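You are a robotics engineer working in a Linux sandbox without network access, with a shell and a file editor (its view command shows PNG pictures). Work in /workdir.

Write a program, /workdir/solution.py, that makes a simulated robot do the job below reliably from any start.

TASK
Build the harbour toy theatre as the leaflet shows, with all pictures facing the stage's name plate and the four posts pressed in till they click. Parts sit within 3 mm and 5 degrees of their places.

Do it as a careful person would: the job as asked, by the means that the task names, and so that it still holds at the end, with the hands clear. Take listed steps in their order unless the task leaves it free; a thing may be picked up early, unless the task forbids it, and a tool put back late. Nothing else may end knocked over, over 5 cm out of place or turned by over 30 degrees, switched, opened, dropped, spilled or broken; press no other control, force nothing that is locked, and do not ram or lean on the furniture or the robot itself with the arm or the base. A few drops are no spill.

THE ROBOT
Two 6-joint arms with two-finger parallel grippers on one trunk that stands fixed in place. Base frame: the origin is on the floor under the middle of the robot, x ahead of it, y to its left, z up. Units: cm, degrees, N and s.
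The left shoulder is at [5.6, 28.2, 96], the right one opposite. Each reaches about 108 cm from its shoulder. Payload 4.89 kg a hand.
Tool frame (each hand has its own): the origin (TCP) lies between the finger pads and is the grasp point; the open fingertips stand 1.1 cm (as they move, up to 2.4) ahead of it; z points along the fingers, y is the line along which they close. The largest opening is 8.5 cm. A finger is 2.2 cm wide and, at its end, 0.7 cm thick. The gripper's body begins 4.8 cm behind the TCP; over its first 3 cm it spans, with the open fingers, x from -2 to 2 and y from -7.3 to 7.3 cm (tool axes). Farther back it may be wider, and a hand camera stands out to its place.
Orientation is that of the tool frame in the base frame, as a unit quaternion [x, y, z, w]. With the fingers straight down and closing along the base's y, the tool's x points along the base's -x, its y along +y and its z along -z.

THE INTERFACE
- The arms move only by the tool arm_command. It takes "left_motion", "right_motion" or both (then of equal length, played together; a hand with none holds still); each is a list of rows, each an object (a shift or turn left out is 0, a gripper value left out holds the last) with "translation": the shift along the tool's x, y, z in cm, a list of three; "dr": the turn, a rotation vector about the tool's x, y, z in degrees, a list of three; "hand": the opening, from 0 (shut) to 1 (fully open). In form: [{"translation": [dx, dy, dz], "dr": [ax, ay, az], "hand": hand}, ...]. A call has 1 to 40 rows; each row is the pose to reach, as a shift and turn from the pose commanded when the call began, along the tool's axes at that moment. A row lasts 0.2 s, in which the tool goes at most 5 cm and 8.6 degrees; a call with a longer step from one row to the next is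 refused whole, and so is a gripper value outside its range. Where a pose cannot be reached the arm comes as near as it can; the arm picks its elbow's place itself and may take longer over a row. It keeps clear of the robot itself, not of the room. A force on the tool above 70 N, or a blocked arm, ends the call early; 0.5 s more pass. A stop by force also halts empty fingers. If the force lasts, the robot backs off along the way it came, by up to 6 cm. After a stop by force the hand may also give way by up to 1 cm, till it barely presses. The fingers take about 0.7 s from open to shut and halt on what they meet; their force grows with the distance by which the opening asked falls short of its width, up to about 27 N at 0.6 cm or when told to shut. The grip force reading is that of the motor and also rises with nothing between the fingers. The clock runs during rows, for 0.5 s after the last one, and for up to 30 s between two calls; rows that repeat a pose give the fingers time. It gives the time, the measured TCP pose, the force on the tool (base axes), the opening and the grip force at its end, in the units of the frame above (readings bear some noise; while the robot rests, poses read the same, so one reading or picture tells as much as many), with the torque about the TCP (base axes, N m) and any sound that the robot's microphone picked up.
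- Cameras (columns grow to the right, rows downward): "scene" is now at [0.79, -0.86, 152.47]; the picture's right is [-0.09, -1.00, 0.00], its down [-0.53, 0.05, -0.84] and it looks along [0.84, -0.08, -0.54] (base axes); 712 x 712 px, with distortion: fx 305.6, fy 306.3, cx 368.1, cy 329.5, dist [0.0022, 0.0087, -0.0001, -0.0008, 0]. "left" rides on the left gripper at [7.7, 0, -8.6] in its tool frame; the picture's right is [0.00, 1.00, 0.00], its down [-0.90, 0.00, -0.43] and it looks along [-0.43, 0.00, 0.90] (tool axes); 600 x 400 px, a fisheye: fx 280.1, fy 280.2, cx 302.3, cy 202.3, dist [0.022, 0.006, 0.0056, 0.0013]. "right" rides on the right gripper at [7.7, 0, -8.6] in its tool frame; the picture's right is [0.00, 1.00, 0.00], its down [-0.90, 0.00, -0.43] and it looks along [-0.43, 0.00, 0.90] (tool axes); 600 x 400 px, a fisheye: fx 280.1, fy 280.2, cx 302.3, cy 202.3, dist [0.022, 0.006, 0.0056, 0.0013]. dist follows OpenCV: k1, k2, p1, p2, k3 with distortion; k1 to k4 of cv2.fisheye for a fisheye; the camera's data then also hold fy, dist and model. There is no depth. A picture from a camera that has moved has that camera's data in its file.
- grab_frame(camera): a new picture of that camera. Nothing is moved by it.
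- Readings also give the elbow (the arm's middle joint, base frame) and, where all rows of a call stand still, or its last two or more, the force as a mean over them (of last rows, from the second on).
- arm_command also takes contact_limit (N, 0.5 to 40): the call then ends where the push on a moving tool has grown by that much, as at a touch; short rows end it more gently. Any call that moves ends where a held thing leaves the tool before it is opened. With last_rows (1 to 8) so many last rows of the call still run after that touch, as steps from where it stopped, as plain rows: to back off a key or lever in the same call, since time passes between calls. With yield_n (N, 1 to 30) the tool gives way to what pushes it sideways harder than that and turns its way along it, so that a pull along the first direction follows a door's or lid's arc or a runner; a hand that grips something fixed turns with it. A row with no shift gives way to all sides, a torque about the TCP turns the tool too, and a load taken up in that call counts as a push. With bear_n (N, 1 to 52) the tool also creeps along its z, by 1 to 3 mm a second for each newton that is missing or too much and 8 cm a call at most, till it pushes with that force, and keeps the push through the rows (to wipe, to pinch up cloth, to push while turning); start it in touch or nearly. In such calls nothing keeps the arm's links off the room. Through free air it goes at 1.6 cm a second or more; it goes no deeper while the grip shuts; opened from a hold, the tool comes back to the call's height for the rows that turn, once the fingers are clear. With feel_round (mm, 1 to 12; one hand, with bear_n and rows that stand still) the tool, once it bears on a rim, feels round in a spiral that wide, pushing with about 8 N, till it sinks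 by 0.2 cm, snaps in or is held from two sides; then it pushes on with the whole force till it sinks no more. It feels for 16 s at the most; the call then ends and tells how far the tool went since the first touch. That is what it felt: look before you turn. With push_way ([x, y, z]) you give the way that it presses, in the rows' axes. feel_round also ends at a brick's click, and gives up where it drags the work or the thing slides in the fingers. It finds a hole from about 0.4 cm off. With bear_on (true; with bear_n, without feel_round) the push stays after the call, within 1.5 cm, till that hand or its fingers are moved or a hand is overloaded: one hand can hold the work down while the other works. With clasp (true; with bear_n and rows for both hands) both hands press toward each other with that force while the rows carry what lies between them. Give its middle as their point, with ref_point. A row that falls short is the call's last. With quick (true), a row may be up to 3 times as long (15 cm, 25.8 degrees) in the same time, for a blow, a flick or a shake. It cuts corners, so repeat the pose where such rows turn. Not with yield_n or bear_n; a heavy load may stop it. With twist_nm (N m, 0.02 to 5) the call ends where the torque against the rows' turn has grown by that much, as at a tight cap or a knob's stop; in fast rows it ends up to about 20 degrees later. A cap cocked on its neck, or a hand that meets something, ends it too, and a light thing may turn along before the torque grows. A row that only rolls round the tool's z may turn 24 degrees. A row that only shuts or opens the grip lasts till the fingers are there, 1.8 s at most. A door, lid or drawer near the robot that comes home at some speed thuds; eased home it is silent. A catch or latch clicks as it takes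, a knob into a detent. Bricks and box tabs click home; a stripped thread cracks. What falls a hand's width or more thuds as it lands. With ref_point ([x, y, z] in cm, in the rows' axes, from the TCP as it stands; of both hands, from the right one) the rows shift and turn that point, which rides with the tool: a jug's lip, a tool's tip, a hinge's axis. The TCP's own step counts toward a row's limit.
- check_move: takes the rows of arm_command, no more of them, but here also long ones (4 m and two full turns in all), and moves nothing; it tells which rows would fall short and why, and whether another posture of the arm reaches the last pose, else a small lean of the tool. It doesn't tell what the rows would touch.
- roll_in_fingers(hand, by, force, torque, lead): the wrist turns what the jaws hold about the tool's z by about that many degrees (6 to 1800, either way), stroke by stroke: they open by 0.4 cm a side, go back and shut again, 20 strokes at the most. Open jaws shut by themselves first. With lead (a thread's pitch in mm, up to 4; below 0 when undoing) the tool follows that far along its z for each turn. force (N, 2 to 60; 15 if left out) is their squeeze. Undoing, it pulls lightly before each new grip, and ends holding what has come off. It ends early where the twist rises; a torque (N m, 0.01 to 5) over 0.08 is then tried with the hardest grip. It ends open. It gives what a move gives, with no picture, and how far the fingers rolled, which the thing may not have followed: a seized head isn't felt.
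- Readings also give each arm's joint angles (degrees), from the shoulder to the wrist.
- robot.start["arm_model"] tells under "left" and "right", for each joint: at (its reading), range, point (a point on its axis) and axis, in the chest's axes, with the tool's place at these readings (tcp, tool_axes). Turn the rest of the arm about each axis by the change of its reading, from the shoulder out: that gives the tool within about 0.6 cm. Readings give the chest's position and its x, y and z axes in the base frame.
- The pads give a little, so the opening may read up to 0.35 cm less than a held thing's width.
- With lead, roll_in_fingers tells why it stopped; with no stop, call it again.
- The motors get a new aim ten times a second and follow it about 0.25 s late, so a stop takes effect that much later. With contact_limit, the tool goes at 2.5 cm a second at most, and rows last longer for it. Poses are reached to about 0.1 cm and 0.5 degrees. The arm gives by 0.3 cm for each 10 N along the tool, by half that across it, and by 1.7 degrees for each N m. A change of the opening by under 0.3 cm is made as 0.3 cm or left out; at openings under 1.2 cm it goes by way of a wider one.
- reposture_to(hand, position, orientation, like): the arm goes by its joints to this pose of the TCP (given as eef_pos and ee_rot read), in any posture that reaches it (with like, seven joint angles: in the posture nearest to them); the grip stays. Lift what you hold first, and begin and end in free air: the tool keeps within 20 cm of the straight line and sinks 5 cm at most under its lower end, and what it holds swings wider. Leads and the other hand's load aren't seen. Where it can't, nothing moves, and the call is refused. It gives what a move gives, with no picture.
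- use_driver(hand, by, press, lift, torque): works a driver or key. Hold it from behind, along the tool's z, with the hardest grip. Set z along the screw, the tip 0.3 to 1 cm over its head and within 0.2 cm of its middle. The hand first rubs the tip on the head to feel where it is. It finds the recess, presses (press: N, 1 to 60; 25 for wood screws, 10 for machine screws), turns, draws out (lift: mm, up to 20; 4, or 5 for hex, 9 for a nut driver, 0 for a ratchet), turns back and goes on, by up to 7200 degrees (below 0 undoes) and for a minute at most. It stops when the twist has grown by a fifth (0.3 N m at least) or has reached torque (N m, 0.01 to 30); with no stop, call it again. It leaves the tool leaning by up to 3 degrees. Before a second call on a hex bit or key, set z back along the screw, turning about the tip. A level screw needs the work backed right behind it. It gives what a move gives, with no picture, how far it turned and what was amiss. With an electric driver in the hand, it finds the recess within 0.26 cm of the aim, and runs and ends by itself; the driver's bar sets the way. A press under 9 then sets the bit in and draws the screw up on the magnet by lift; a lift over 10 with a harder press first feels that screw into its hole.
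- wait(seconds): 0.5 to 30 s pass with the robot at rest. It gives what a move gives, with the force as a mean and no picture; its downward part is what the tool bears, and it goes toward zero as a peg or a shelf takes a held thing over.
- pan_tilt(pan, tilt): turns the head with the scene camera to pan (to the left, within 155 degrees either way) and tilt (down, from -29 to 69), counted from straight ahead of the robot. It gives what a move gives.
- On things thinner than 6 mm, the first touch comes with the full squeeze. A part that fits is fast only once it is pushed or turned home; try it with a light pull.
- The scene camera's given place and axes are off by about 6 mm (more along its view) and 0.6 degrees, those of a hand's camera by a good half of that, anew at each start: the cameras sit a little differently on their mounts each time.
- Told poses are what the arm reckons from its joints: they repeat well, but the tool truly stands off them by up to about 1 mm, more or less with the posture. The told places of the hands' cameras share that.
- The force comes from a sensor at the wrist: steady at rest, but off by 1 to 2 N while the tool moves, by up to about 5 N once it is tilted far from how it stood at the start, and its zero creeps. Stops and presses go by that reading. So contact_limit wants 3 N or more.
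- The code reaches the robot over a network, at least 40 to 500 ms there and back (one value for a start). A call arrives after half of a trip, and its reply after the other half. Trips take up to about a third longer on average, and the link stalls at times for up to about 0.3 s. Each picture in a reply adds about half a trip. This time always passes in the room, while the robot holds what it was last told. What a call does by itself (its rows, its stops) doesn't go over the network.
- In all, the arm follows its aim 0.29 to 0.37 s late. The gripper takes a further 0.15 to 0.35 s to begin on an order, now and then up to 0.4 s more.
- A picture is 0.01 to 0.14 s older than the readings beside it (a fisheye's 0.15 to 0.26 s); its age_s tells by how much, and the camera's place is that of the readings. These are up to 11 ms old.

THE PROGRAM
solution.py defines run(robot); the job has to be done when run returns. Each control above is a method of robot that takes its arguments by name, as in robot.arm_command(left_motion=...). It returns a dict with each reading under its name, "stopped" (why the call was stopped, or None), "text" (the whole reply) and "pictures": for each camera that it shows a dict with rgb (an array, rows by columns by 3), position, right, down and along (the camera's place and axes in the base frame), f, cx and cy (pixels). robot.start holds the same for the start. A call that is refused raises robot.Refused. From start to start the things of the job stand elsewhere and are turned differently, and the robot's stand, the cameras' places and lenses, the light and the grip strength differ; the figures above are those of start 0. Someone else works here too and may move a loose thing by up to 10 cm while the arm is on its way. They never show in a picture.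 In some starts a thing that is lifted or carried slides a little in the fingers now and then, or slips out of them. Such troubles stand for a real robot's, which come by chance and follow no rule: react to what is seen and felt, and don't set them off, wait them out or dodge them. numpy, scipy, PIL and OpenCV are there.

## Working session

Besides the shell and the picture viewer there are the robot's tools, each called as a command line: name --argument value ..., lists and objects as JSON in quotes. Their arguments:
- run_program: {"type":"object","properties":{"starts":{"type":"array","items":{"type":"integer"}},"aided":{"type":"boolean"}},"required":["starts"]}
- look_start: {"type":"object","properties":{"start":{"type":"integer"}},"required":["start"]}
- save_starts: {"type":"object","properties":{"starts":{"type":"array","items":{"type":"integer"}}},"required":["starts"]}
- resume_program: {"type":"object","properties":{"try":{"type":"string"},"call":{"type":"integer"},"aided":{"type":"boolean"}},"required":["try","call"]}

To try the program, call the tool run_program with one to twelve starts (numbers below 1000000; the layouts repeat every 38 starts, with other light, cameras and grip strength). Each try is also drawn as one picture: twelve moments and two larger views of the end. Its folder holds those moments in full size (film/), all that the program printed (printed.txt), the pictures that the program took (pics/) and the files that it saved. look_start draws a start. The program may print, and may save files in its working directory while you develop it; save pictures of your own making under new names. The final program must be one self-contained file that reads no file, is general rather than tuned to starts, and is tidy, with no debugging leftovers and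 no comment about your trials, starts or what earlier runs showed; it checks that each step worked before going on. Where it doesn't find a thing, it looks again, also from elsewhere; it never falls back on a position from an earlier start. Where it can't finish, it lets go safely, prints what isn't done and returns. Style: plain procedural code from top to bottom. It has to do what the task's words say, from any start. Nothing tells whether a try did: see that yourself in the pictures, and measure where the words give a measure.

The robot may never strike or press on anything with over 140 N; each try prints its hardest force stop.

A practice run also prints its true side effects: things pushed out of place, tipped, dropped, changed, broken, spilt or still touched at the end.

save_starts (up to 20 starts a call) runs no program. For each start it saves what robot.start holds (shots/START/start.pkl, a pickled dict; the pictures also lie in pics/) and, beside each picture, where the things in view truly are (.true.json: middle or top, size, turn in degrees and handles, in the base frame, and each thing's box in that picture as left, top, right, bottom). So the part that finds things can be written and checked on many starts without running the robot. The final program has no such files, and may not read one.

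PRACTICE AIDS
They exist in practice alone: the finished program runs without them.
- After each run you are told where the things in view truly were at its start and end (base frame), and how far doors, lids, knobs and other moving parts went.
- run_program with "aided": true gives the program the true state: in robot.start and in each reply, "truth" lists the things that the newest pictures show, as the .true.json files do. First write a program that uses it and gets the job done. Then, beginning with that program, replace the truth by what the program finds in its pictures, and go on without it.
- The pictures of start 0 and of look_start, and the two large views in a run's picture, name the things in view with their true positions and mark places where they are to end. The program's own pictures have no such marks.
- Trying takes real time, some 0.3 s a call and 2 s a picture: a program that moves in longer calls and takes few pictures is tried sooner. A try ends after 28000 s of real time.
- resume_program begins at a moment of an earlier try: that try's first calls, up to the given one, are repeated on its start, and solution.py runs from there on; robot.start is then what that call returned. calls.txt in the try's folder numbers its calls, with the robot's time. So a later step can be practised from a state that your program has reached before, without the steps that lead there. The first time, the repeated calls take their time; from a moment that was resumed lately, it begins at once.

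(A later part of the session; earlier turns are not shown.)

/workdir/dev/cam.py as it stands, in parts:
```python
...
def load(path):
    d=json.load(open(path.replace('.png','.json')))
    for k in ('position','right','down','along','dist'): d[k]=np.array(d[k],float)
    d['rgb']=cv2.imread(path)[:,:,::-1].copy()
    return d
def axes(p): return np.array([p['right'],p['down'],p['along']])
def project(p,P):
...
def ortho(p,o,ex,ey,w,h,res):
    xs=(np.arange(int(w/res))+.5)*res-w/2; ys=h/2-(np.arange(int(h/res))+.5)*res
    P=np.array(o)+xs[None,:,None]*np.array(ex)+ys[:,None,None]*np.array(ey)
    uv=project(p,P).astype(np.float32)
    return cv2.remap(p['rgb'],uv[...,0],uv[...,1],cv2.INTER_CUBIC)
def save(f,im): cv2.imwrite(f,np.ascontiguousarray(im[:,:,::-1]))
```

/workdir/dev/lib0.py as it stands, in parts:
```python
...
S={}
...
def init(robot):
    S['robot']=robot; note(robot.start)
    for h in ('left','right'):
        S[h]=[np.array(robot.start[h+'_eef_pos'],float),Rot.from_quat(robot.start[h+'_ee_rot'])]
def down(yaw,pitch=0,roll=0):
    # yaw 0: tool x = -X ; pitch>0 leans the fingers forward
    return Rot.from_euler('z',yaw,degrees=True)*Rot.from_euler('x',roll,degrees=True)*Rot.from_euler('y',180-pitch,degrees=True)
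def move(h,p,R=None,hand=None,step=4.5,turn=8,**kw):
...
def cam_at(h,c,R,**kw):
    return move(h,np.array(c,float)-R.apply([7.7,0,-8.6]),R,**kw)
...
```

```bash
cd /workdir; grep -v -E "joint|elbow|chest|head" runs/005_start0/printed.txt | head -60; cat runs/005_start0/calls.txt | head -30
```

```text
<class 'list'>
STOP stopped in row 1 (right hand): the force on the tool changed by as much as was asked; the commanded pose now lies on the row's line, as far along as the tool got [0.01 0.   0.58] time: 11.7
left_eef_pos: [59.97, 34.97, 115.0]
left_ee_rot: [0.0, 1.0, 0.0, 0.0]
left_wrist_force: [-0.1, 0.0, 0.0]
left_torque: [0.0, -0.03, 0.01]
left_width: 8.53
left_finger_force: 0.0
right_eef_pos: [79.51, 1.3, 77.08]
right_ee_rot: [-0.654, 0.757, 0.001, -0.001]
right_wrist_force: [-0.2, 0.4, 1.8]
right_torque: [-0.1, 0.01, -0.05]
right_width: 8.53
right_finger_force: 0.2
stopped in row 1 (right hand): the force on the tool changed by as much as was asked; the commanded pose now lies on the row's line, as far along as the tool got
time: 11.7
left_eef_pos: [59.97, 34.97, 115.0]
left_ee_rot: [0.0, 1.0, 0.0, 0.0]
left_wrist_force: [-0.1, 0.0, 0.0]
left_torque: [0.0, -0.03, 0.01]
left_width: 8.53
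left_finger_force: 0.0
right_eef_pos: [79.51, 1.3, 77.08]
right_ee_rot: [-0.654, 0.757, 0.001, -0.001]
right_wrist_force: [-0.2, 0.4, 1.8]
right_torque: [-0.1, 0.01, -0.05]
right_width: 8.53
right_finger_force: 0.2
stopped in row 1 (right hand): the force on the tool changed by as much as was asked; the commanded pose now lies on the row's line, as far along as the tool got
right [79.54, 1.3, 77.06] [-0.8, -0.9, 7.3] [-0.04, 0.12, -0.11] 8.55 1.0 None
right [78.18, 1.3, 77.02] [4.2, 0.9, 6.3] [-0.12, -0.06, 0.02] 8.6 1.4 None
    toy theatre stage [78.3, 7.8, 75.0] 172.0 0
right [75.18, 1.26, 76.99] [3.9, -0.1, 6.2] [-0.05, -0.09, -0.01] 8.64 2.2 None
    toy theatre stage [78.3, 7.8, 75.0] 172.0 0
right [70.24, 1.25, 76.99] [4.4, 0.4, 6.2] [0.01, -0.13, -0.01] 8.64 1.7 None
    toy theatre stage [78.3, 7.8, 75.0] 172.0 0
right [64.14, 1.15, 76.98] [3.2, 0.5, 4.1] [-0.09, 0.18, -0.03] 8.53 0.8 None
    toy theatre stage [78.2, 7.8, 75.0] 172.0 0
right [64.15, 1.13, 76.86] [2.3, -2.5, 5.8] [0.17, -0.12, -0.17] 8.64 2.4 None
    toy theatre stage [78.2, 8.5, 75.0] 169.0 0
    toy theatre stage [78.2, 8.5, 75.0] 169.0 0
time: 41.5
left_eef_pos: [94.29, 31.37, 90.5]
left_ee_rot: [0.798, -0.603, 0.001, 0.002]
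left_wrist_force: [0.6, 0.2, 0.7]
left_mean force: [0.34, 0.26, 0.58]
left_torque: [-0.02, -0.02, 0.06]
left_width: 0.41
left_finger_force: 23.2
right_eef_pos: [60.06, -30.11, 104.9]
right_ee_rot: [-0.004, 1.0, 0.002, -0.001]
right_wrist_force: [0.5, -0.4, 1.1]
right_mean force: [0.5, -0.39, 0.95]
right_torque: [0.07, 0.07, -0.01]
right_width: 8.53
right_finger_force: 0.1
    night sky flat [94.3, 31.4, 82.4] -74.0 0
    scenery holder [85.9, 28.9, 74.9] -74.0 0
left [93.81, 31.23, 90.51] [0.1, 0.6, 0.9] [-0.09, 0.02, 0.04] 0.41 23.2 None
    night sky flat [94.1, 31.3, 82.4] -74.0 2
1 1.5 s arm_command
2 4.2 s arm_command
3 7.5 s arm_command
4 9.5 s arm_command
5 11.7 s arm_command
6 13.1 s arm_command
7 14.5 s arm_command
8 14.8 s grab_frame
9 16.7 s arm_command
10 17.1 s grab_frame
11 19.1 s arm_command
12 19.4 s grab_frame
13 21.7 s arm_command
14 22.0 s grab_frame
15 25.5 s arm_command
16 25.9 s grab_frame
17 27.8 s arm_command
18 28.1 s grab_frame
19 32.5 s arm_command
20 35.0 s arm_command
21 38.4 s arm_command
22 39.6 s arm_command
23 41.5 s arm_command
24 41.9 s grab_frame
25 43.4 s arm_command
26 43.7 s grab_frame
27 45.2 s arm_command
28 45.5 s grab_frame
29 46.9 s arm_command
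30 47.3 s grab_frame
```

View /workdir/runs/005_start0/film.png

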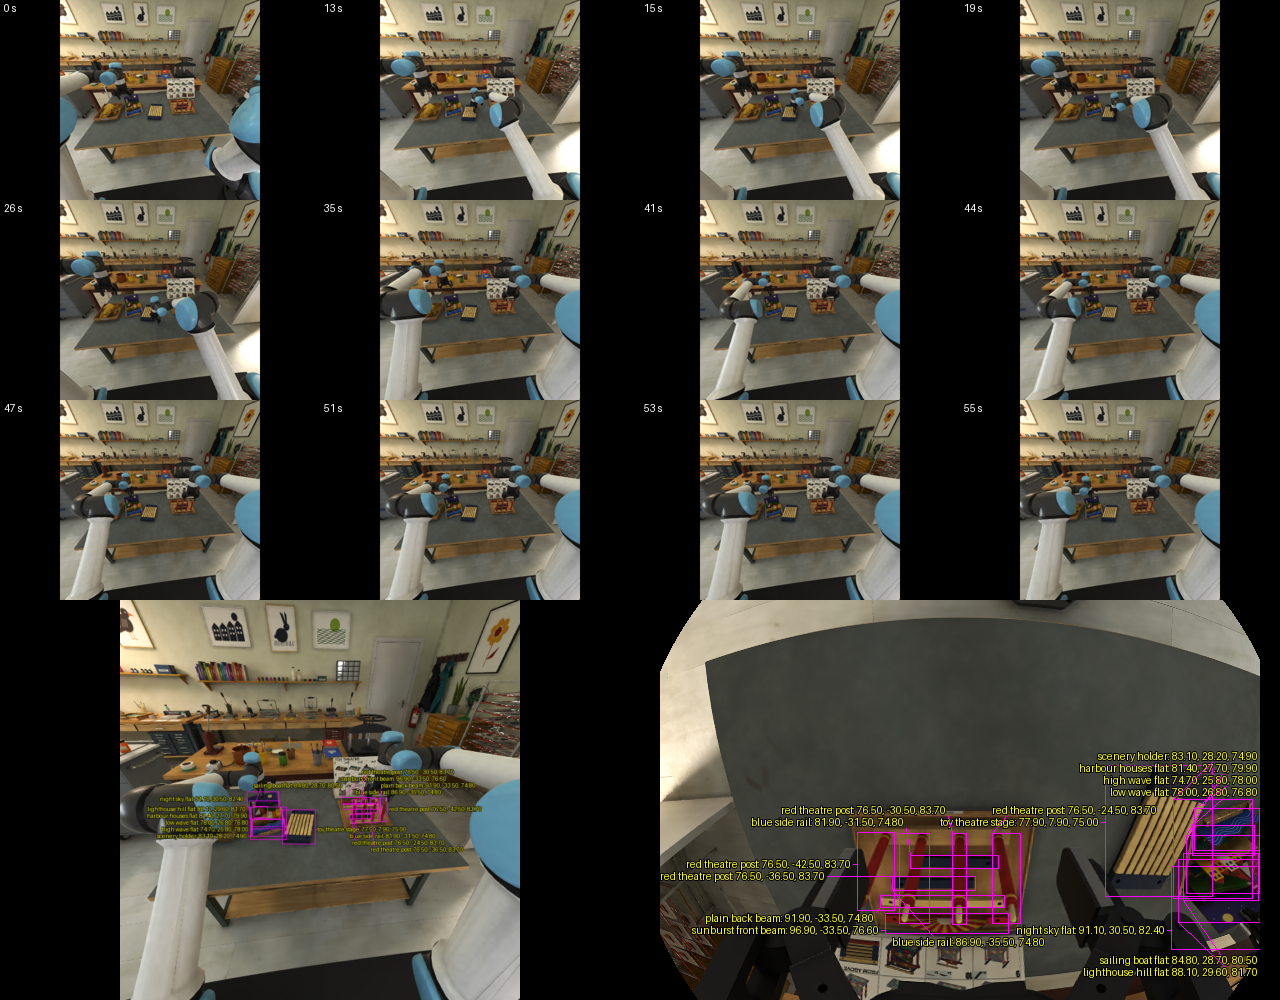

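```bash
cd /workdir; python3 - <<'EOF'
import pickle,numpy as np,cv2
for s in range(0,38,4):
    d=pickle.load(open(f'shots/{s}/start.pkl','rb'))
    for h in ('left','right'):
        m=d['arm_model'][h]; R=np.array(m['tool_axes']); p=d['pictures'][h]
        C=np.array(d['chest axes'])
        t=np.array(d[h+'_eef_pos'])
        print(s,h,np.round(R@(p['position']-t),2),np.round(R@p['along'],4),np.round(R@p['right'],4),p['f'],p['cx'],p['cy'],p['dist'])
sh=[]
for s in range(38):
    d=pickle.load(open(f'shots/{s}/start.pkl','rb'))
    v=[]
    for h in ('left','right','scene'):
        g=cv2.cvtColor(d['pictures'][h]['rgb'],cv2.COLOR_RGB2GRAY).astype(np.float32)
        a=cv2.GaussianBlur(g,(0,0),0.7); b=cv2.GaussianBlur(g,(0,0),2)
        ga=np.hypot(cv2.Sobel(a,-1,1,0),cv2.Sobel(a,-1,0,1)); gb=np.hypot(cv2.Sobel(b,-1,1,0),cv2.Sobel(b,-1,0,1))
        m=gb>np.percentile(gb,99); v.append(round(float(np.median(ga[m]/gb[m])),2)); v.append(int(g.mean()))
    print(s,v,end=' | ')
EOF
cat dev/lib0.py > solution.py; cat >> solution.py <<'EOF'
def brief(h):
    r=S['r']; print(h,r[h+'_eef_pos'],r[h+'_wrist_force'],r[h+'_torque'],r[h+'_width'],r[h+'_finger_force'],r['stopped'])
def look(h,tag=''):
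    r=S['robot'].grab_frame(camera=h)
    S.setdefault('log',[]).append((tag,h,r['pictures'][h],r['truth'],{k:v for k,v in r.items() if k not in('pictures','truth')}))
    return r
def stage():
    r=S['robot'].grab_frame(camera='scene')
    t=[t for t in r['truth'] if 'stage' in t['name']][0]; print('stage',t['centre'],t['yaw']); return np.array(t['centre']),t['yaw']
def run(robot):
    init(robot)
    move('left',[55,45,110])
    move('right',[60,-33,110])
    c,yaw=stage()
    e=np.array([np.cos(np.radians(yaw)),np.sin(np.radians(yaw)),0]); e*=np.sign(e[0]); a=np.degrees(np.arctan2(e[1],e[0]))
    move('right',c+e*15+[0,0,22],down(a,25)); look('right','push')
    move('right',c+e*15+[0,0,8]); look('right','push')
    c,yaw=stage()
    move('right',c+e*15+[0,0,8]); move('right',c+e*15+[0,0,1.0],step=2); brief('right')
    for k in (12,8,2,-6):
        move('right',c+e*k+[0,0,1.0],step=1.5); brief('right'); stage()
    move('right',c+e*-5+[0,0,15])
    c,yaw=stage()
    for h in ('right','left'):
        s=1 if h=='left' else -1
        move(h,c+[0,0,20],down(0)); look(h,'stage')
        for y in (-90,0,90):
            move(h,c+[0,0,14],down(y)); look(h,'stage')
        move(h,c+[0,0,14],down(0))
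        for p,r in ((25,0),(-20,0),(0,25),(0,-25)):
            move(h,c+[0,0,12],down(0,p,r)); look(h,'stage')
        move(h,c+[0,0,12],down(0))
        if h=='right':
            for d in ((-10,5),(-10,-5),(0,0),(8,0)):
                cam_at(h,c+[d[0],d[1],15],down(0)); look(h,'close')
            move(h,c+[0,0,12],down(0))
            cam_at(h,c+[0,-18,12],down(90,15)); look(h,'side')
        else:
            cam_at(h,c+[0,18,12],down(-90,15)); look(h,'side')
        move(h,c+[0,s*10,25],down(0))
        move(h,[55,45*s,105],down(0))
    pickle.dump(S['log'],open('log.pkl','wb'))
EOF
```

```text
0 left [ 7.68 -0.02 -8.66] [-0.4318  0.0012  0.902 ] [ 1.1e-03  1.0e+00 -8.0e-04] 280.1 302.3 202.3 [0.022  0.006  0.0056 0.0013]
0 right [ 7.69 -0.04 -8.6 ] [-0.4317  0.001   0.902 ] [ 1.3e-03  1.0e+00 -5.0e-04] 280.1 302.3 202.3 [0.022  0.006  0.0056 0.0013]
4 left [ 7.67  0.01 -8.66] [-4.309e-01 -1.000e-04  9.024e-01] [-2.e-04  1.e+00  0.e+00] 280.1 302.3 202.3 [0.022  0.006  0.0056 0.0013]
4 right [ 7.72  0.04 -8.58] [-4.310e-01 -1.000e-04  9.024e-01] [-2.e-04  1.e+00  0.e+00] 280.1 302.3 202.3 [0.022  0.006  0.0056 0.0013]
8 left [ 7.69 -0.03 -8.65] [-4.301e-01 -1.000e-04  9.028e-01] [4.e-04 1.e+00 4.e-04] 280.1 302.3 202.3 [0.022  0.006  0.0056 0.0013]
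8 right [ 7.64 -0.05 -8.51] [-4.304e-01 -3.000e-04  9.027e-01] [1.e-04 1.e+00 4.e-04] 280.1 302.3 202.3 [0.022  0.006  0.0056 0.0013]
12 left [ 7.65 -0.01 -8.62] [-4.304e-01  5.000e-04  9.026e-01] [-8.e-04  1.e+00 -8.e-04] 280.1 302.3 202.3 [0.022  0.006  0.0056 0.0013]
12 right [ 7.76  0.04 -8.53] [-4.302e-01  6.000e-04  9.027e-01] [-9.0e-04  1.0e+00 -1.1e-03] 280.1 302.3 202.3 [0.022  0.006  0.0056 0.0013]
16 left [ 7.67 -0.01 -8.65] [-0.4299  0.0014  0.9028] [ 0.0012  1.     -0.001 ] 280.1 302.3 202.3 [0.022  0.006  0.0056 0.0013]
16 right [ 7.64 -0.02 -8.56] [-0.43    0.0015  0.9028] [ 0.0012  1.     -0.0011] 280.1 302.3 202.3 [0.022  0.006  0.0056 0.0013]
20 left [ 7.67 -0.   -8.65] [-0.4303 -0.0015  0.9027] [1.0e-04 1.0e+00 1.7e-03] 280.1 302.3 202.3 [0.022  0.006  0.0056 0.0013]
20 right [ 7.67  0.04 -8.59] [-0.4302 -0.0015  0.9027] [-1.0e-04  1.0e+00  1.7e-03] 280.1 302.3 202.3 [0.022  0.006  0.0056 0.0013]
24 left [ 7.67  0.01 -8.64] [-4.315e-01 -8.000e-04  9.022e-01] [-2.6e-03  1.0e+00 -3.0e-04] 280.1 302.3 202.3 [0.022  0.006  0.0056 0.0013]
24 right [ 7.64  0.03 -8.59] [-4.317e-01 -5.000e-04  9.021e-01] [-2.6e-03  1.0e+00 -7.0e-04] 280.1 302.3 202.3 [0.022  0.006  0.0056 0.0013]
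28 left [ 7.71 -0.01 -8.65] [-0.4316 -0.001   0.9021] [-1.6e-03  1.0e+00  3.0e-04] 280.1 302.3 202.3 [0.022  0.006  0.0056 0.0013]
28 right [ 7.72 -0.04 -8.53] [-4.316e-01 -9.000e-04  9.021e-01] [-1.7e-03  1.0e+00  2.0e-04] 280.1 302.3 202.3 [0.022  0.006  0.0056 0.0013]
32 left [ 7.72  0.   -8.64] [-4.308e-01  4.000e-04  9.025e-01] [1.8e-03 1.0e+00 5.0e-04] 280.1 302.3 202.3 [0.022  0.006  0.0056 0.0013]
32 right [ 7.73 -0.04 -8.57] [-4.308e-01  3.000e-04  9.025e-01] [1.7e-03 1.0e+00 4.0e-04] 280.1 302.3 202.3 [0.022  0.006  0.0056 0.0013]
36 left [ 7.7  -0.01 -8.67] [-4.293e-01  8.000e-04  9.032e-01] [ 4.e-04  1.e+00 -7.e-04] 280.1 302.3 202.3 [0.022  0.006  0.0056 0.0013]
36 right [ 7.74 -0.03 -8.55] [-4.293e-01  5.000e-04  9.031e-01] [ 5.e-04  1.e+00 -3.e-04] 280.1 302.3 202.3 [0.022  0.006  0.0056 0.0013]
0 [1.68, 75, 1.35, 90, 1.93, 108] | 1 [1.62, 70, 1.71, 74, 1.92, 83] | 2 [1.59, 113, 1.76, 86, 1.87, 100] | 3 [1.59, 111, 1.43, 102, 1.78, 99] | 4 [1.73, 81, 1.76, 84, 1.82, 121] | 5 [1.7, 84, 1.89, 101, 1.85, 127] | 6 [1.77, 125, 1.76, 82, 1.87, 155] | 7 [1.68, 101, 1.68, 129, 1.97, 113] | 8 [1.76, 78, 1.61, 83, 1.95, 94] | 9 [1.55, 122, 1.65, 132, 1.77, 153] | 10 [1.86, 99, 1.49, 130, 1.93, 109] | 11 [1.66, 123, 1.62, 133, 1.82, 135] | 12 [1.84, 86, 1.68, 72, 1.91, 106] | 13 [1.65, 116, 1.66, 81, 1.93, 103] | 14 [1.68, 88, 1.7, 102, 1.91, 110] | 15 [1.6, 88, 1.79, 116, 1.85, 106] | 16 [1.77, 101, 1.73, 96, 1.79, 129] | 17 [1.71, 87, 1.73, 105, 1.77, 110] | 18 [1.54, 113, 1.63, 98, 1.9, 105] | 19 [1.61, 99, 1.56, 100, 1.95, 122] | 20 [1.73, 121, 1.81, 113, 1.98, 107] | 21 [1.56, 73, 1.6, 73, 1.77, 101] | 22 [1.61, 94, 1.71, 129, 1.78, 117] | 23 [1.71, 107, 1.74, 105, 1.86, 119] | 24 [1.66, 102, 1.78, 120, 1.8, 98] | 25 [1.66, 111, 1.63, 100, 2.0, 128] | 26 [1.72,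 91, 1.84, 86, 1.81, 123] | 27 [1.71, 126, 1.69, 120, 1.9, 115] | 28 [1.95, 86, 1.65, 87, 1.83, 113] | 29 [1.67, 91, 1.78, 90, 1.87, 114] | 30 [1.71, 111, 1.84, 115, 1.78, 140] | 31 [1.74, 92, 1.72, 95, 1.91, 120] | 32 [1.8, 101, 1.55, 114, 1.8, 110] | 33 [1.69, 147, 1.6, 98, 1.96, 117] | 34 [1.47, 100, 1.75, 104, 1.85, 97] | 35 [1.85, 89, 1.53, 109, 1.77, 131] | 36 [1.72, 82, 1.85, 90, 1.8, 106] | 37 [1.62, 104, 1.64, 85, 1.87, 123] | 
```

run_program --starts '[1]' --aided true

```text
start 1: the program ran to its end; ended at 106 s after 73 calls; force stops 0; side effects: none; picture: runs/006_start1/film.png
truly, at the start (base frame, cm): toy theatre stage middle [83.6, 2.4, 75.0], turned -175.0 degrees; low wave flat middle [80.2, 27.2, 76.8], turned -84.0 degrees; sailing boat flat middle [87.2, 27.9, 80.5], turned -84.0 degrees; high wave flat middle [76.7, 26.8, 78.0], turned -84.0 degrees; harbour houses flat middle [83.7, 27.5, 79.9], turned -84.0 degrees; lighthouse hill flat middle [90.6, 28.3, 81.7], turned -84.0 degrees; night sky flat middle [94.1, 28.7, 82.4], turned -84.0 degrees; blue side rail middle [81.7, -24.6, 74.8], turned -88.0 degrees; blue side rail middle [86.9, -28.3, 74.8], turned -86.0 degrees; plain back beam middle [91.8, -26.0, 74.8], turned -87.0 degrees; sunburst front beam middle [96.8, -25.7, 76.6], turned -87.0 degrees; red theatre post middle [75.9, -17.9, 83.7], turned -87.0 degrees; red theatre post middle [76.3, -23.9, 83.7], turned -87.0 degrees; red theatre post middle [76.6, -29.9, 83.7], turned -87.0 degrees; red theatre post middle [77.0, -35.9, 83.7], turned -87.0 degrees; theatre frame tray middle [86.4, -26.3, 74.8], turned -87.0 degrees
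truly, at the end (base frame, cm): toy theatre stage middle [68.7, 1.1, 75.0], turned -175.0 degrees; low wave flat middle [80.2, 27.2, 76.8], turned -84.0 degrees; sailing boat flat middle [87.2, 27.9, 80.5], turned -84.0 degrees; high wave flat middle [76.7, 26.8, 78.0], turned -84.0 degrees; harbour houses flat middle [83.7, 27.5, 79.9], turned -84.0 degrees; lighthouse hill flat middle [90.6, 28.3, 81.7], turned -84.0 degrees; night sky flat middle [94.1, 28.7, 82.4], turned -84.0 degrees; blue side rail middle [81.7, -24.6, 74.8], turned -88.0 degrees; blue side rail middle [86.9, -28.2, 74.8], turned -86.0 degrees; plain back beam middle [91.8, -26.0, 74.8], turned -87.0 degrees; sunburst front beam middle [96.8, -25.7, 76.6], turned -87.0 degrees; red theatre post middle [74.5, -19.5, 83.6], turned -74.0 degrees; red theatre post middle [76.3, -23.9, 83.7], turned -87.0 degrees; red theatre post middle [76.6, -29.9, 83.7], turned -87.0 degrees; red theatre post middle [77.0, -35.9, 83.7], turned -87.0 degrees; yellow t-shirt middle [82.9, 61.2, 77.8], its own corners (two of the hem, then the upper outer ends) [[77.2, 61.6, 74.5], [81.0, 61.0, 74.5], [85.4, 51.6, 74.5], [78.2, 69.1, 74.5]], the middle of its top edge [92.4, 60.5, 74.5], 20% lying open
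 allow a turn about the tool's z of: [150.0, -190.0]
chest position: [-0.07, 0.02, 95.99]
chest axes: [[1.0, 0.0, 0.0009], [0.0, 1.0, 0.0], [-0.0009, 0.0, 1.0]]
head pan, tilt: [-4.8, 43.4]
hardest press of base, trunk or arm so far: 71 N
stops so far: 1
right [86.03, 2.61, 77.33] [14.7, 3.2, 38.9] [-0.4, -0.17, 0.1] 8.64 2.2 None
stage [77.7, 1.8, 75.0] -175.0
STOP None [0.31716819 0.07293446 1.32      ] time: 20.9
left_eef_pos: [54.82, 45.03, 110.05]
left_ee_rot: [0.003, 1.0, 0.001, 0.0]
left_wrist_force: [0.1, -0.1, 0.5]
left_torque: [0.02, 0.04, 0.0]
left_width: 8.52
left_finger_force: 0.1
left_joint angles: [-19.4, -2.4, 0.0, 98.6, 96.1, 90.1, -19.6]
left_elbow: [4.6, 40.81, 138.51]
right_eef_pos: [77.94, 1.95, 77.32]
right_ee_rot: [-0.037, 0.971, 0.015, 0.236]
right_wrist_force: [22.1, 1.1, 58.2]
right_torque: [-0.46, -0.05, 0.18]
right_width: 8.64
right_finger_force: 2.4
right_joint angles: [24.7, 55.2, 0.0, 76.2, 157.3, 98.5, 18.4]
right_elbow: [37.39, -26.81, 120.29]
right joints allow a turn about the tool's z of: [150.0, -190.0]
chest position: [-0.09, 0.02, 95.99]
chest axes: [[1.0, 0.0, 0.0011], [0.0, 1.0, 0.0], [-0.0011, 0.0, 1.0]]
head pan, tilt: [-4.8, 43.4]
hardest press of base, trunk or arm so far: 71 N
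stops so far: 1
right [77.94, 1.95, 77.32] [22.1, 1.1, 58.2] [-0.46, -0.05, 0.18] 8.64 2.4 None
stage [69.6, 1.2, 75.0] -175.0
STOP stopped in row 3 (right hand): the held thing left the tool; the commanded pose is now the measured one [-0.51902651 -0.14422129 -3.94      ] time: 22.6
left_eef_pos: [54.95, 45.02, 109.99]
left_ee_rot: [0.003, 1.0, 0.001, -0.001]
left_wrist_force: [0.4, 0.1, 0.5]
left_torque: [0.0, 0.04, -0.02]
left_width: 8.52
left_finger_force: 0.0
left_joint angles: [-19.4, -2.4, 0.0, 98.6, 96.2, 90.1, -19.6]
left_elbow: [4.6, 40.81, 138.51]
right_eef_pos: [78.1, 1.82, 86.06]
right_ee_rot: [-0.036, 0.977, 0.014, 0.212]
right_wrist_force: [-0.5, 1.4, -1.5]
right_torque: [-0.18, -0.13, -0.09]
right_width: 8.52
right_finger_force: 0.1
right_joint angles: [24.3, 47.9, 0.0, 73.4, 144.7, 97.4, 18.5]
right_elbow: [34.5, -28.4, 124.49]
right joints allow a turn about the tool's z of: [150.0, -190.0]
chest position: [0.03, 0.02, 96.01]
chest axes: [[1.0, 0.0, -0.0002], [0.0, 1.0, 0.0], [0.0002, 0.0, 1.0]]
head pan, tilt: [-4.8, 43.4]
hardest press of base, trunk or arm so far: 71 N
stops so far: 1
stopped in row 3 (right hand): the held thing left the tool; the commanded pose is now the measured one
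stage [68.7, 1.1, 75.0] -175.0
```

```bash
cd /workdir; grep -v -E "joint|elbow|chest|head|^left_" runs/006_start1/printed.txt | head -50; ls runs/006_start1 runs/006_start1/film
```

```text
stage [83.6, 2.4, 75.0] -175.0
STOP None [-4.09292047 -3.84733614  1.32      ] time: 6.9
right_eef_pos: [94.45, -0.14, 98.32]
right_ee_rot: [-0.038, 0.98, 0.008, 0.196]
right_wrist_force: [-0.4, 1.0, -0.7]
right_torque: [-0.11, -0.08, -0.05]
right_width: 8.52
right_finger_force: 0.0
STOP None [-3.47292047 -3.24733614 12.41      ] time: 8.3
right_eef_pos: [95.07, 0.46, 95.41]
right_ee_rot: [-0.038, 0.98, 0.008, 0.197]
right_wrist_force: [-1.3, 1.0, -1.5]
right_torque: [-0.11, -0.24, -0.07]
right_width: 8.52
right_finger_force: 0.0
stage [83.6, 2.4, 75.0] -175.0
STOP None [-3.07292047 -2.76733614 10.21      ] time: 10.1
right_eef_pos: [95.47, 0.94, 93.21]
right_ee_rot: [-0.037, 0.979, 0.011, 0.199]
right_wrist_force: [-0.7, 0.3, -0.7]
right_torque: [-0.05, -0.11, -0.03]
right_width: 8.52
right_finger_force: 0.1
STOP None [-2.44292047 -2.06733614 12.46      ] time: 11.5
right_eef_pos: [96.1, 1.64, 88.46]
right_ee_rot: [-0.038, 0.979, 0.012, 0.201]
right_wrist_force: [-0.2, 0.5, -0.5]
right_torque: [-0.05, -0.06, -0.03]
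right_width: 8.52
right_finger_force: 0.1
right [96.1, 1.64, 88.46] [-0.2, 0.5, -0.5] [-0.05, -0.06, -0.03] 8.52 0.1 None
STOP stopped in row 9 (right hand): the arm was blocked (forearm on something outside); the commanded pose is now the measured one [ 0.52566362 -0.20586891  4.12      ] time: 14.1
right_eef_pos: [96.08, 3.24, 80.12]
right_ee_rot: [-0.037, 0.976, 0.015, 0.213]
right_wrist_force: [-0.4, 0.8, -0.8]
right_torque: [-0.1, -0.07, -0.06]
right_width: 8.52
right_finger_force: 0.0
the right forearm leant on something, up to 73 N
hardest press of base, trunk or arm so far: 71 N
stops so far: 1
stopped in row 9 (right hand): the arm was blocked (forearm on something outside); the commanded pose is now the measured one
right [96.08, 3.24, 80.12] [-0.4, 0.8, -0.8] [-0.1, -0.07, -0.06] 8.52 0.0 stopped in row 9 (right hand): the arm was blocked (forearm on something outside); the commanded pose is now the measured one
stage [83.6, 2.4, 75.0] -175.0
STOP None [0.32044242 0.07275406 1.35      ] time: 16.3
right_eef_pos: [91.89, 3.17, 77.35]
right_ee_rot: [-0.037, 0.975, 0.013, 0.22]
right_wrist_force: [6.6, 0.1, 20.2]
right_torque: [-0.29, -0.07, -0.05]
right_width: 8.6
runs/006_start1:
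calls.txt
film
film.png
log.pkl
pics
printed.txt
solution.py

runs/006_start1/film:
00_0s.png
01_9s.png
02_14s.png
03_17s.png
04_21s.png
05_28s.png
06_48s.png
07_59s.png
08_71s.png
09_85s.png
10_99s.png
11_106s.png
```

View /workdir/runs/006_start1/film.png

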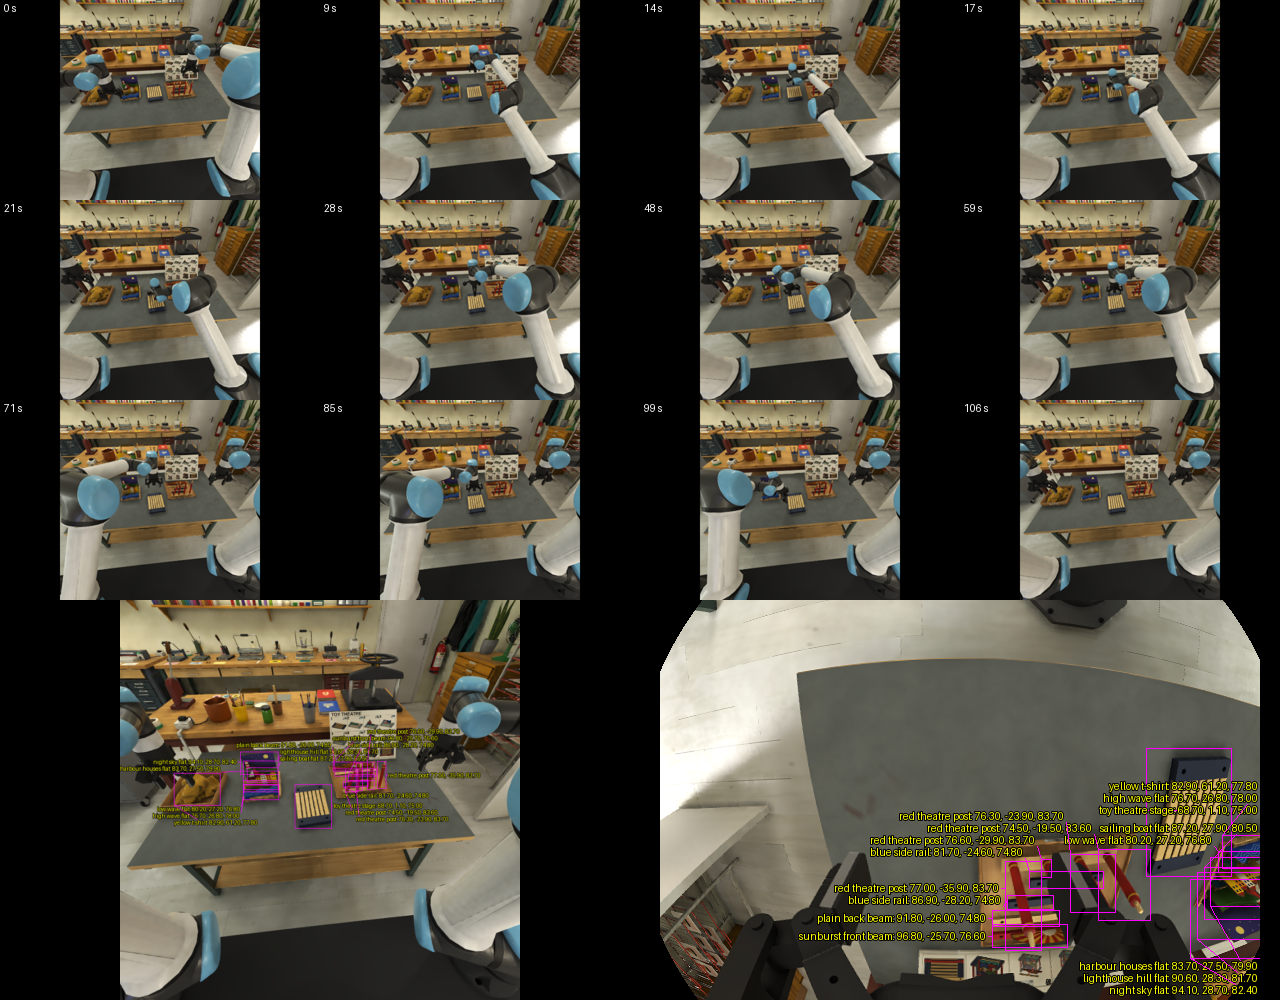

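```bash
cd /workdir; python3 - <<'EOF'
import pickle,numpy as np,cv2,sys
sys.path.insert(0,'dev'); from cam import *
L=pickle.load(open('runs/006_start1/log.pkl','rb'))
print([(i,l[0],l[1]) for i,l in enumerate(L)])
c=np.array([68.7,1.1,76]); a=np.radians(-175); ex=np.array([np.cos(a),np.sin(a),0]); ey=np.array([-ex[1],ex[0],0])
o=ortho(L[12][2],c,ex,ey,28,18,0.025)
s=[l for l in L if l[0]=='side']
t=[ortho(l[2],c+ey*7.5*sg+[0,0,-1],-ex*sg,[0,0,1],28,4,0.025) for l,sg in zip(s,(1,-1))]
save('dev/a.png',np.vstack([o]+t))
print(L[0][4])
EOF
```

```text
[(0, 'push', 'right'), (1, 'push', 'right'), (2, 'stage', 'right'), (3, 'stage', 'right'), (4, 'stage', 'right'), (5, 'stage', 'right'), (6, 'stage', 'right'), (7, 'stage', 'right'), (8, 'stage', 'right'), (9, 'stage', 'right'), (10, 'close', 'right'), (11, 'close', 'right'), (12, 'close', 'right'), (13, 'close', 'right'), (14, 'side', 'right'), (15, 'stage', 'left'), (16, 'stage', 'left'), (17, 'stage', 'left'), (18, 'stage', 'left'), (19, 'stage', 'left'), (20, 'stage', 'left'), (21, 'stage', 'left'), (22, 'stage', 'left'), (23, 'side', 'left')]
{'stopped': None, 'text': 'taken', 'taken': ''}
```

View /workdir/dev/a.png

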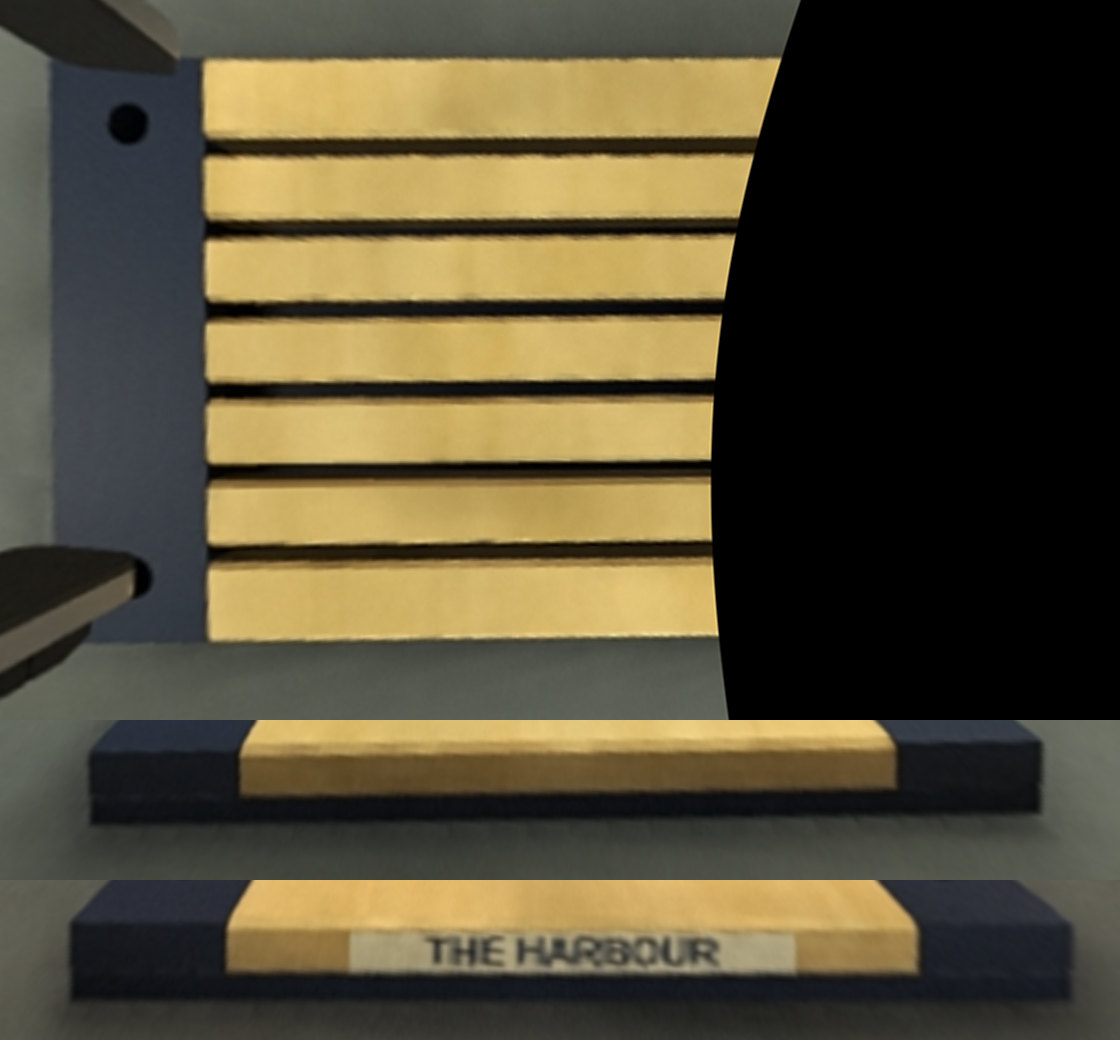

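```bash
cd /workdir; cat > dev/fit0.py <<'EOF'
import numpy as np, cv2
from cam import *
from scipy.spatial.transform import Rotation as Rot
from scipy.optimize import least_squares
def corrected(p,d):
    A=axes(p); q=dict(p); q['position']=p['position']+d[:3]@A
    B=Rot.from_rotvec(np.radians(d[3:])).as_matrix().T@A
    q['right'],q['down'],q['along']=B; return q
def edges(p,P,T,I,Wc,R):
    uv=project(p,P); t=project(p,P+.02*T)-uv; t/=np.linalg.norm(t,axis=1,keepdims=True)
    n=np.stack([-t[:,1],t[:,0]],1); n*=np.sign(((project(p,P+.02*I)-uv)*n).sum(1))[:,None]
    s=np.arange(-R-2,R+2.01,.5); img=p.setdefault('f32',p['rgb'].astype(np.float32))
    prof=0
    for k in (-1,0,1):
        q=(uv[:,None]+s[None,:,None]*n[:,None]+k*t[:,None]).astype(np.float32)
        prof=prof+cv2.remap(img,q[...,0],q[...,1],cv2.INTER_CUBIC)/3
    G=prof[:,2:]-prof[:,:-2]; s=s[1:-1]
    g=np.where(np.abs(Wc).sum(1)[:,None]>0,np.einsum('nsc,nc->ns',G,Wc),np.linalg.norm(G,axis=2)/1.7)
    g=(g[:,:-2]+2*g[:,1:-1]+g[:,2:])/4; s=s[1:-1]
    pk=(g[:,1:-1]>=g[:,:-2])&(g[:,1:-1]>g[:,2:])
    sc=np.where(pk,g[:,1:-1],0)*np.exp(-.5*(s[1:-1]/R)**2); j=sc.argmax(1)+1; i=np.arange(len(j))
    a,b,c=g[i,j-1],g[i,j],g[i,j+1]
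    off=s[j]+.25*(a-c)/np.minimum(a-2*b+c,-1e-6)
    h,w=img.shape[:2]
    ok=(sc.max(1)>2)&(uv[:,0]>5)&(uv[:,0]<w-5)&(uv[:,1]>5)&(uv[:,1]<h-5)
    return uv+off[:,None]*n,n,b,ok
def seg(a,b,inside,w,tag,step=.4):
    a,b=np.array(a,float),np.array(b,float); L=np.linalg.norm(b-a); k=max(1,int(L/step))
    return [(a+(b-a)*(i+.5)/k,(b-a)/L,inside,w,tag) for i in range(k)]
def ring(c,r,w,tag,k=16):
    return [(np.array(c)+r*np.array([np.cos(a),np.sin(a),0]),[-np.sin(a),np.cos(a),0],[np.cos(a),np.sin(a),0],w,tag) for a in np.arange(k)*2*np.pi/k]
def pack(L): return [np.array([l[i] for l in L],float) for i in range(4)]+[np.array([l[4] for l in L])]
def pose(x,y,z,yaw,rx=0,ry=0):
    M=np.eye(4); M[:3,:3]=Rot.from_euler('ZYX',[yaw,ry,rx],degrees=True).as_matrix(); M[:3,3]=x,y,z; return M
def tp(M,P): return np.asarray(P)@M[:3,:3].T+M[:3,3]
def tv(M,P): return np.asarray(P)@M[:3,:3].T
EOF
cat > dev/m_stage.py <<'EOF'
import sys,pickle; sys.path.insert(0,'dev')
from fit0 import *
LUM=[.5,.4,.1]
def model(g):
    a,pitch,sw,hx,hy,hr,W,Lh=g; E=[]
    ys=[-W]+[v for i in range(6) for v in ((i-2.5)*pitch-sw/2,(i-2.5)*pitch+sw/2)]+[W]
    for i in range(7):
        y0,y1=ys[2*i],ys[2*i+1]
        if i>0: E+=seg([-8,y0,0],[8,y0,0],[0,1,0],LUM,'slot',1)
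        if i<6: E+=seg([-8,y1,0],[8,y1,0],[0,-1,0],LUM,'slot',1)
        for s in (-1,1): E+=seg([s*a,(y0+y1)/2-.45,0],[s*a,(y0+y1)/2+.45,0],[-s,0,0],LUM,'end',.29)
    for s in (-1,1):
        E+=seg([-8,s*W,0],[8,s*W,0],[0,-s,0],LUM,'side',1)
        for t in (-1,1): E+=ring([s*hx,t*hy,0],hr,LUM,'hole')
        E+=seg([s*Lh,-7,0],[s*Lh,7,0],[s,0,0],LUM,'outer',1)
    return pack(E)
L=pickle.load(open('runs/006_start1/log.pkl','rb'))[2:]
L=[l for l in L if l[0]!='side']
x=np.array([68.7,1.1,76,-175]+[0]*12+[8.6,2.1,.45,10.5,5.9,.5,7.5,12.5],float)
def cams(x): return [corrected(l[2],x[4:10] if l[1]=='right' else x[10:16]) for l in L]
for it,R in enumerate((9,7,5,4,3,2,2,2)):
    P,T,I,Wc,tag=model(x[16:]); M=pose(*x[:4]); obs=[]
    for c in cams(x):
        m,n,b,ok=edges(c,tp(M,P),tv(M,T),tv(M,I),Wc,R)
        uv=project(c,tp(M,P)); ok&=~((uv[:,1]>240)&(abs(uv[:,0]-302)>85))&(uv[:,1]<375)
        v=(c['position']-M[:3,3])@M[:3,:3]
        ok&=~((tag=='outer')&(v[0]*np.sign(P[:,0])>12.3))&~((tag=='side')&(v[1]*np.sign(P[:,1])>7.3))
        obs.append((m,n,ok))
    x0=x.copy()
    def res(x):
        if it<4: x=np.r_[x[:16],x0[16:]]
        P=tp(pose(*x[:4]),model(x[16:])[0])
        return np.concatenate([((project(c,P)-m)*n).sum(1)[ok] for c,(m,n,ok) in zip(cams(x),obs)]+[x[4:16]*.3])
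    r=least_squares(res,x,loss='cauchy',f_scale=R/5,max_nfev=15); x=r.x
    if it<4: x[16:]=x0[16:]
    print(R,np.round(x,3),np.median(abs(r.fun)))
P=tp(pose(*x[:4]),model(x[16:])[0])
for c,(m,n,ok),l in zip(cams(x),obs,L):
    P0=model(x[16:])[0]
    f=lambda d:((project(c,tp(pose(*(x[:4]+d)),P0))-m)*n).sum(1)[ok]
    r=least_squares(f,np.zeros(4),loss='cauchy',f_scale=.4)
    e=np.zeros(len(ok)); e[ok]=r.fun
    print(l[1],np.round(r.x,3),ok.sum(),round(np.median(abs(r.fun)),3),{t:round(float(np.median(e[ok&(tag==t)])),2) for t in set(tag) if (ok&(tag==t)).any()})
pickle.dump(x,open('dev/cal1.pkl','wb'))
EOF
python3 dev/m_stage.py | sed 's/np.str_//g'
```

```text
9 [ 6.87130e+01  1.09400e+00  7.57930e+01 -1.74708e+02  1.83000e-01
 -2.50000e-01 -4.25000e-01  3.69000e-01  2.09000e-01  2.42000e-01
  1.72000e-01  1.00000e-03  1.72000e-01 -2.14000e-01 -1.00000e-02
 -1.79000e-01  8.60000e+00  2.10000e+00  4.50000e-01  1.05000e+01
  5.90000e+00  5.00000e-01  7.50000e+00  1.25000e+01] 0.3386124250658499
7 [ 6.87170e+01  1.09300e+00  7.57890e+01 -1.74696e+02  1.94000e-01
 -2.44000e-01 -4.40000e-01  4.01000e-01  1.79000e-01  2.24000e-01
  1.77000e-01 -8.00000e-03  1.75000e-01 -2.34000e-01 -1.90000e-02
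 -1.99000e-01  8.60000e+00  2.10000e+00  4.50000e-01  1.05000e+01
  5.90000e+00  5.00000e-01  7.50000e+00  1.25000e+01] 0.3399123709438019
5 [ 6.87200e+01  1.09400e+00  7.57850e+01 -1.74699e+02  1.94000e-01
 -2.46000e-01 -4.36000e-01  3.96000e-01  1.80000e-01  2.21000e-01
  1.76000e-01 -1.10000e-02  1.75000e-01 -2.43000e-01 -1.60000e-02
 -1.96000e-01  8.60000e+00  2.10000e+00  4.50000e-01  1.05000e+01
  5.90000e+00  5.00000e-01  7.50000e+00  1.25000e+01] 0.3383472821571452
4 [ 6.87220e+01  1.09500e+00  7.57830e+01 -1.74699e+02  1.93000e-01
 -2.48000e-01 -4.33000e-01  3.93000e-01  1.83000e-01  2.17000e-01
  1.77000e-01 -1.50000e-02  1.76000e-01 -2.52000e-01 -1.50000e-02
 -1.97000e-01  8.60000e+00  2.10000e+00  4.50000e-01  1.05000e+01
  5.90000e+00  5.00000e-01  7.50000e+00  1.25000e+01] 0.3349741519929408
3 [ 6.87300e+01  1.09400e+00  7.58230e+01 -1.74708e+02  1.83000e-01
 -2.75000e-01 -4.14000e-01  2.95000e-01  2.07000e-01  2.09000e-01
  1.64000e-01 -7.70000e-02  2.06000e-01 -4.22000e-01  1.30000e-02
 -1.93000e-01  8.59300e+00  2.08700e+00  4.32000e-01  1.05210e+01
  5.80800e+00  5.03000e-01  7.46800e+00  1.24970e+01] 0.24701138751099627
2 [ 6.87330e+01  1.09500e+00  7.58210e+01 -1.74701e+02  1.80000e-01
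 -2.72000e-01 -4.11000e-01  3.02000e-01  2.18000e-01  2.00000e-01
  1.61000e-01 -8.70000e-02  2.06000e-01 -4.45000e-01  2.50000e-02
 -2.00000e-01  8.59200e+00  2.08700e+00  4.30000e-01  1.05230e+01
  5.80900e+00  5.05000e-01  7.46900e+00  1.25010e+01] 0.23999764883012606
2 [ 6.87330e+01  1.09500e+00  7.58210e+01 -1.74702e+02  1.80000e-01
 -2.72000e-01 -4.11000e-01  3.02000e-01  2.19000e-01  2.00000e-01
  1.62000e-01 -8.70000e-02  2.06000e-01 -4.44000e-01  2.50000e-02
 -2.00000e-01  8.59200e+00  2.08700e+00  4.30000e-01  1.05230e+01
  5.80900e+00  5.06000e-01  7.46900e+00  1.25010e+01] 0.24033979280663526
2 [ 6.87330e+01  1.09500e+00  7.58210e+01 -1.74702e+02  1.79000e-01
 -2.71000e-01 -4.11000e-01  3.03000e-01  2.19000e-01  2.00000e-01
  1.62000e-01 -8.70000e-02  2.06000e-01 -4.44000e-01  2.50000e-02
 -2.00000e-01  8.59200e+00  2.08700e+00  4.30000e-01  1.05230e+01
  5.80900e+00  5.06000e-01  7.46900e+00  1.25020e+01] 0.24137186414811637
right [-0.021  0.     0.019  0.028] 357 0.164 {('end'): -0.05, ('side'): 0.07, ('slot'): -0.08, ('outer'): -0.05, ('hole'): 0.11}
right [0.052 0.021 0.01  0.058] 327 0.141 {('end'): -0.06, ('side'): 0.1, ('slot'): -0.02, ('outer'): 0.02, ('hole'): 0.07}
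right [ 0.012 -0.008  0.016 -0.051] 354 0.136 {('end'): -0.01, ('side'): 0.05, ('slot'): -0.04, ('outer'): 0.07, ('hole'): 0.02}
right [-0.027 -0.061  0.022 -0.066] 325 0.133 {('end'): -0.06, ('side'): 0.1, ('slot'): -0.03, ('outer'): -0.04, ('hole'): 0.02}
right [ 0.055 -0.066 -0.03   0.023] 298 0.116 {('end'): 0.0, ('side'): -0.02, ('slot'): -0.04, ('outer'): 0.02, ('hole'): 0.07}
right [-0.011 -0.013  0.042  0.026] 348 0.153 {('end'): -0.01, ('side'): -0.05, ('slot'): -0.06, ('outer'): -0.09, ('hole'): -0.02}
right [ 0.02  -0.003  0.003 -0.006] 310 0.118 {('end'): -0.04, ('side'): 0.05, ('slot'): 0.0, ('outer'): 0.08, ('hole'): -0.04}
right [0.026 0.01  0.013 0.048] 310 0.15 {('end'): 0.02, ('side'): 0.03, ('slot'): -0.05, ('outer'): 0.13, ('hole'): -0.07}
right [ 0.013  0.007 -0.001  0.012] 281 0.167 {('end'): 0.18, ('side'): -0.17, ('slot'): -0.06, ('outer'): -0.07, ('hole'): -0.08}
right [ 0.029  0.006 -0.012 -0.016] 272 0.15 {('end'): 0.08, ('side'): -0.07, ('slot'): 0.04, ('outer'): 0.01, ('hole'): -0.04}
right [ 0.015  0.011 -0.014 -0.024] 220 0.147 {('end'): -0.12, ('side'): -0.15, ('slot'): 0.03, ('outer'): -0.37, ('hole'): -0.01}
right [ 0.009  0.001 -0.081  0.002] 129 0.163 {('end'): -0.12, ('side'): -0.34, ('slot'): 0.05, ('outer'): -0.3, ('hole'): -0.3}
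left [-0.006 -0.017  0.015  0.06 ] 348 0.146 {('end'): 0.06, ('side'): 0.05, ('slot'): -0.08, ('outer'): 0.04, ('hole'): 0.1}
left [-0.088 -0.006 -0.018  0.092] 334 0.138 {('end'): 0.05, ('side'): 0.09, ('slot'): 0.1, ('outer'): 0.06, ('hole'): 0.15}
left [-0.004  0.019 -0.011 -0.085] 354 0.155 {('end'): 0.09, ('side'): 0.02, ('slot'): 0.04, ('outer'): 0.05, ('hole'): 0.06}
left [-0.076  0.022  0.013 -0.079] 336 0.156 {('end'): -0.03, ('side'): 0.17, ('slot'): 0.08, ('outer'): 0.08, ('hole'): 0.14}
left [ 0.013  0.004 -0.004  0.016] 287 0.159 {('end'): 0.11, ('side'): 0.03, ('slot'): 0.0, ('outer'): -0.03, ('hole'): 0.17}
left [-0.026 -0.017  0.007 -0.017] 348 0.155 {('end'): 0.08, ('side'): -0.02, ('slot'): -0.0, ('outer'): 0.05, ('hole'): -0.01}
left [ 0.013 -0.003  0.008 -0.04 ] 305 0.147 {('end'): 0.05, ('side'): 0.01, ('slot'): 0.06, ('outer'): 0.0, ('hole'): 0.01}
left [-0.053 -0.006 -0.019  0.081] 304 0.137 {('end'): 0.06, ('side'): 0.08, ('slot'): -0.01, ('outer'): 0.14, ('hole'): 0.03}
```

```bash
cd /workdir; python3 - <<'EOF'
import sys; sys.path.insert(0,'dev')
from fit0 import *
p=load('runs/004_start0/pics/051_left.png'); q=load('runs/004_start0/pics/049_left.png')
a=np.radians(-74); ex=np.array([np.cos(a),np.sin(a),0]); ey=np.array([-ex[1],ex[0],0])
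o=[]
for k in range(6):
    c=np.array([85.9,28.9,74.6+8])+ey*((k-2.5)*3.5-.2)
    im=ortho(p if k<4 else q,c,ex,[0,0,1],20,18,0.04).copy()
    for i in range(-10,11,2): cv2.line(im,(int((i+10)/.04),440),(int((i+10)/.04),450),(255,255,255),1)
    for i in range(0,17,2): cv2.line(im,(0,int((17-i)/.04)),(10,int((17-i)/.04)),(255,255,255),1)
    o.append(im)
save('dev/a.png',np.vstack([np.hstack(o[:3]),np.hstack(o[3:])]))
EOF
```

```text
(no output)
```

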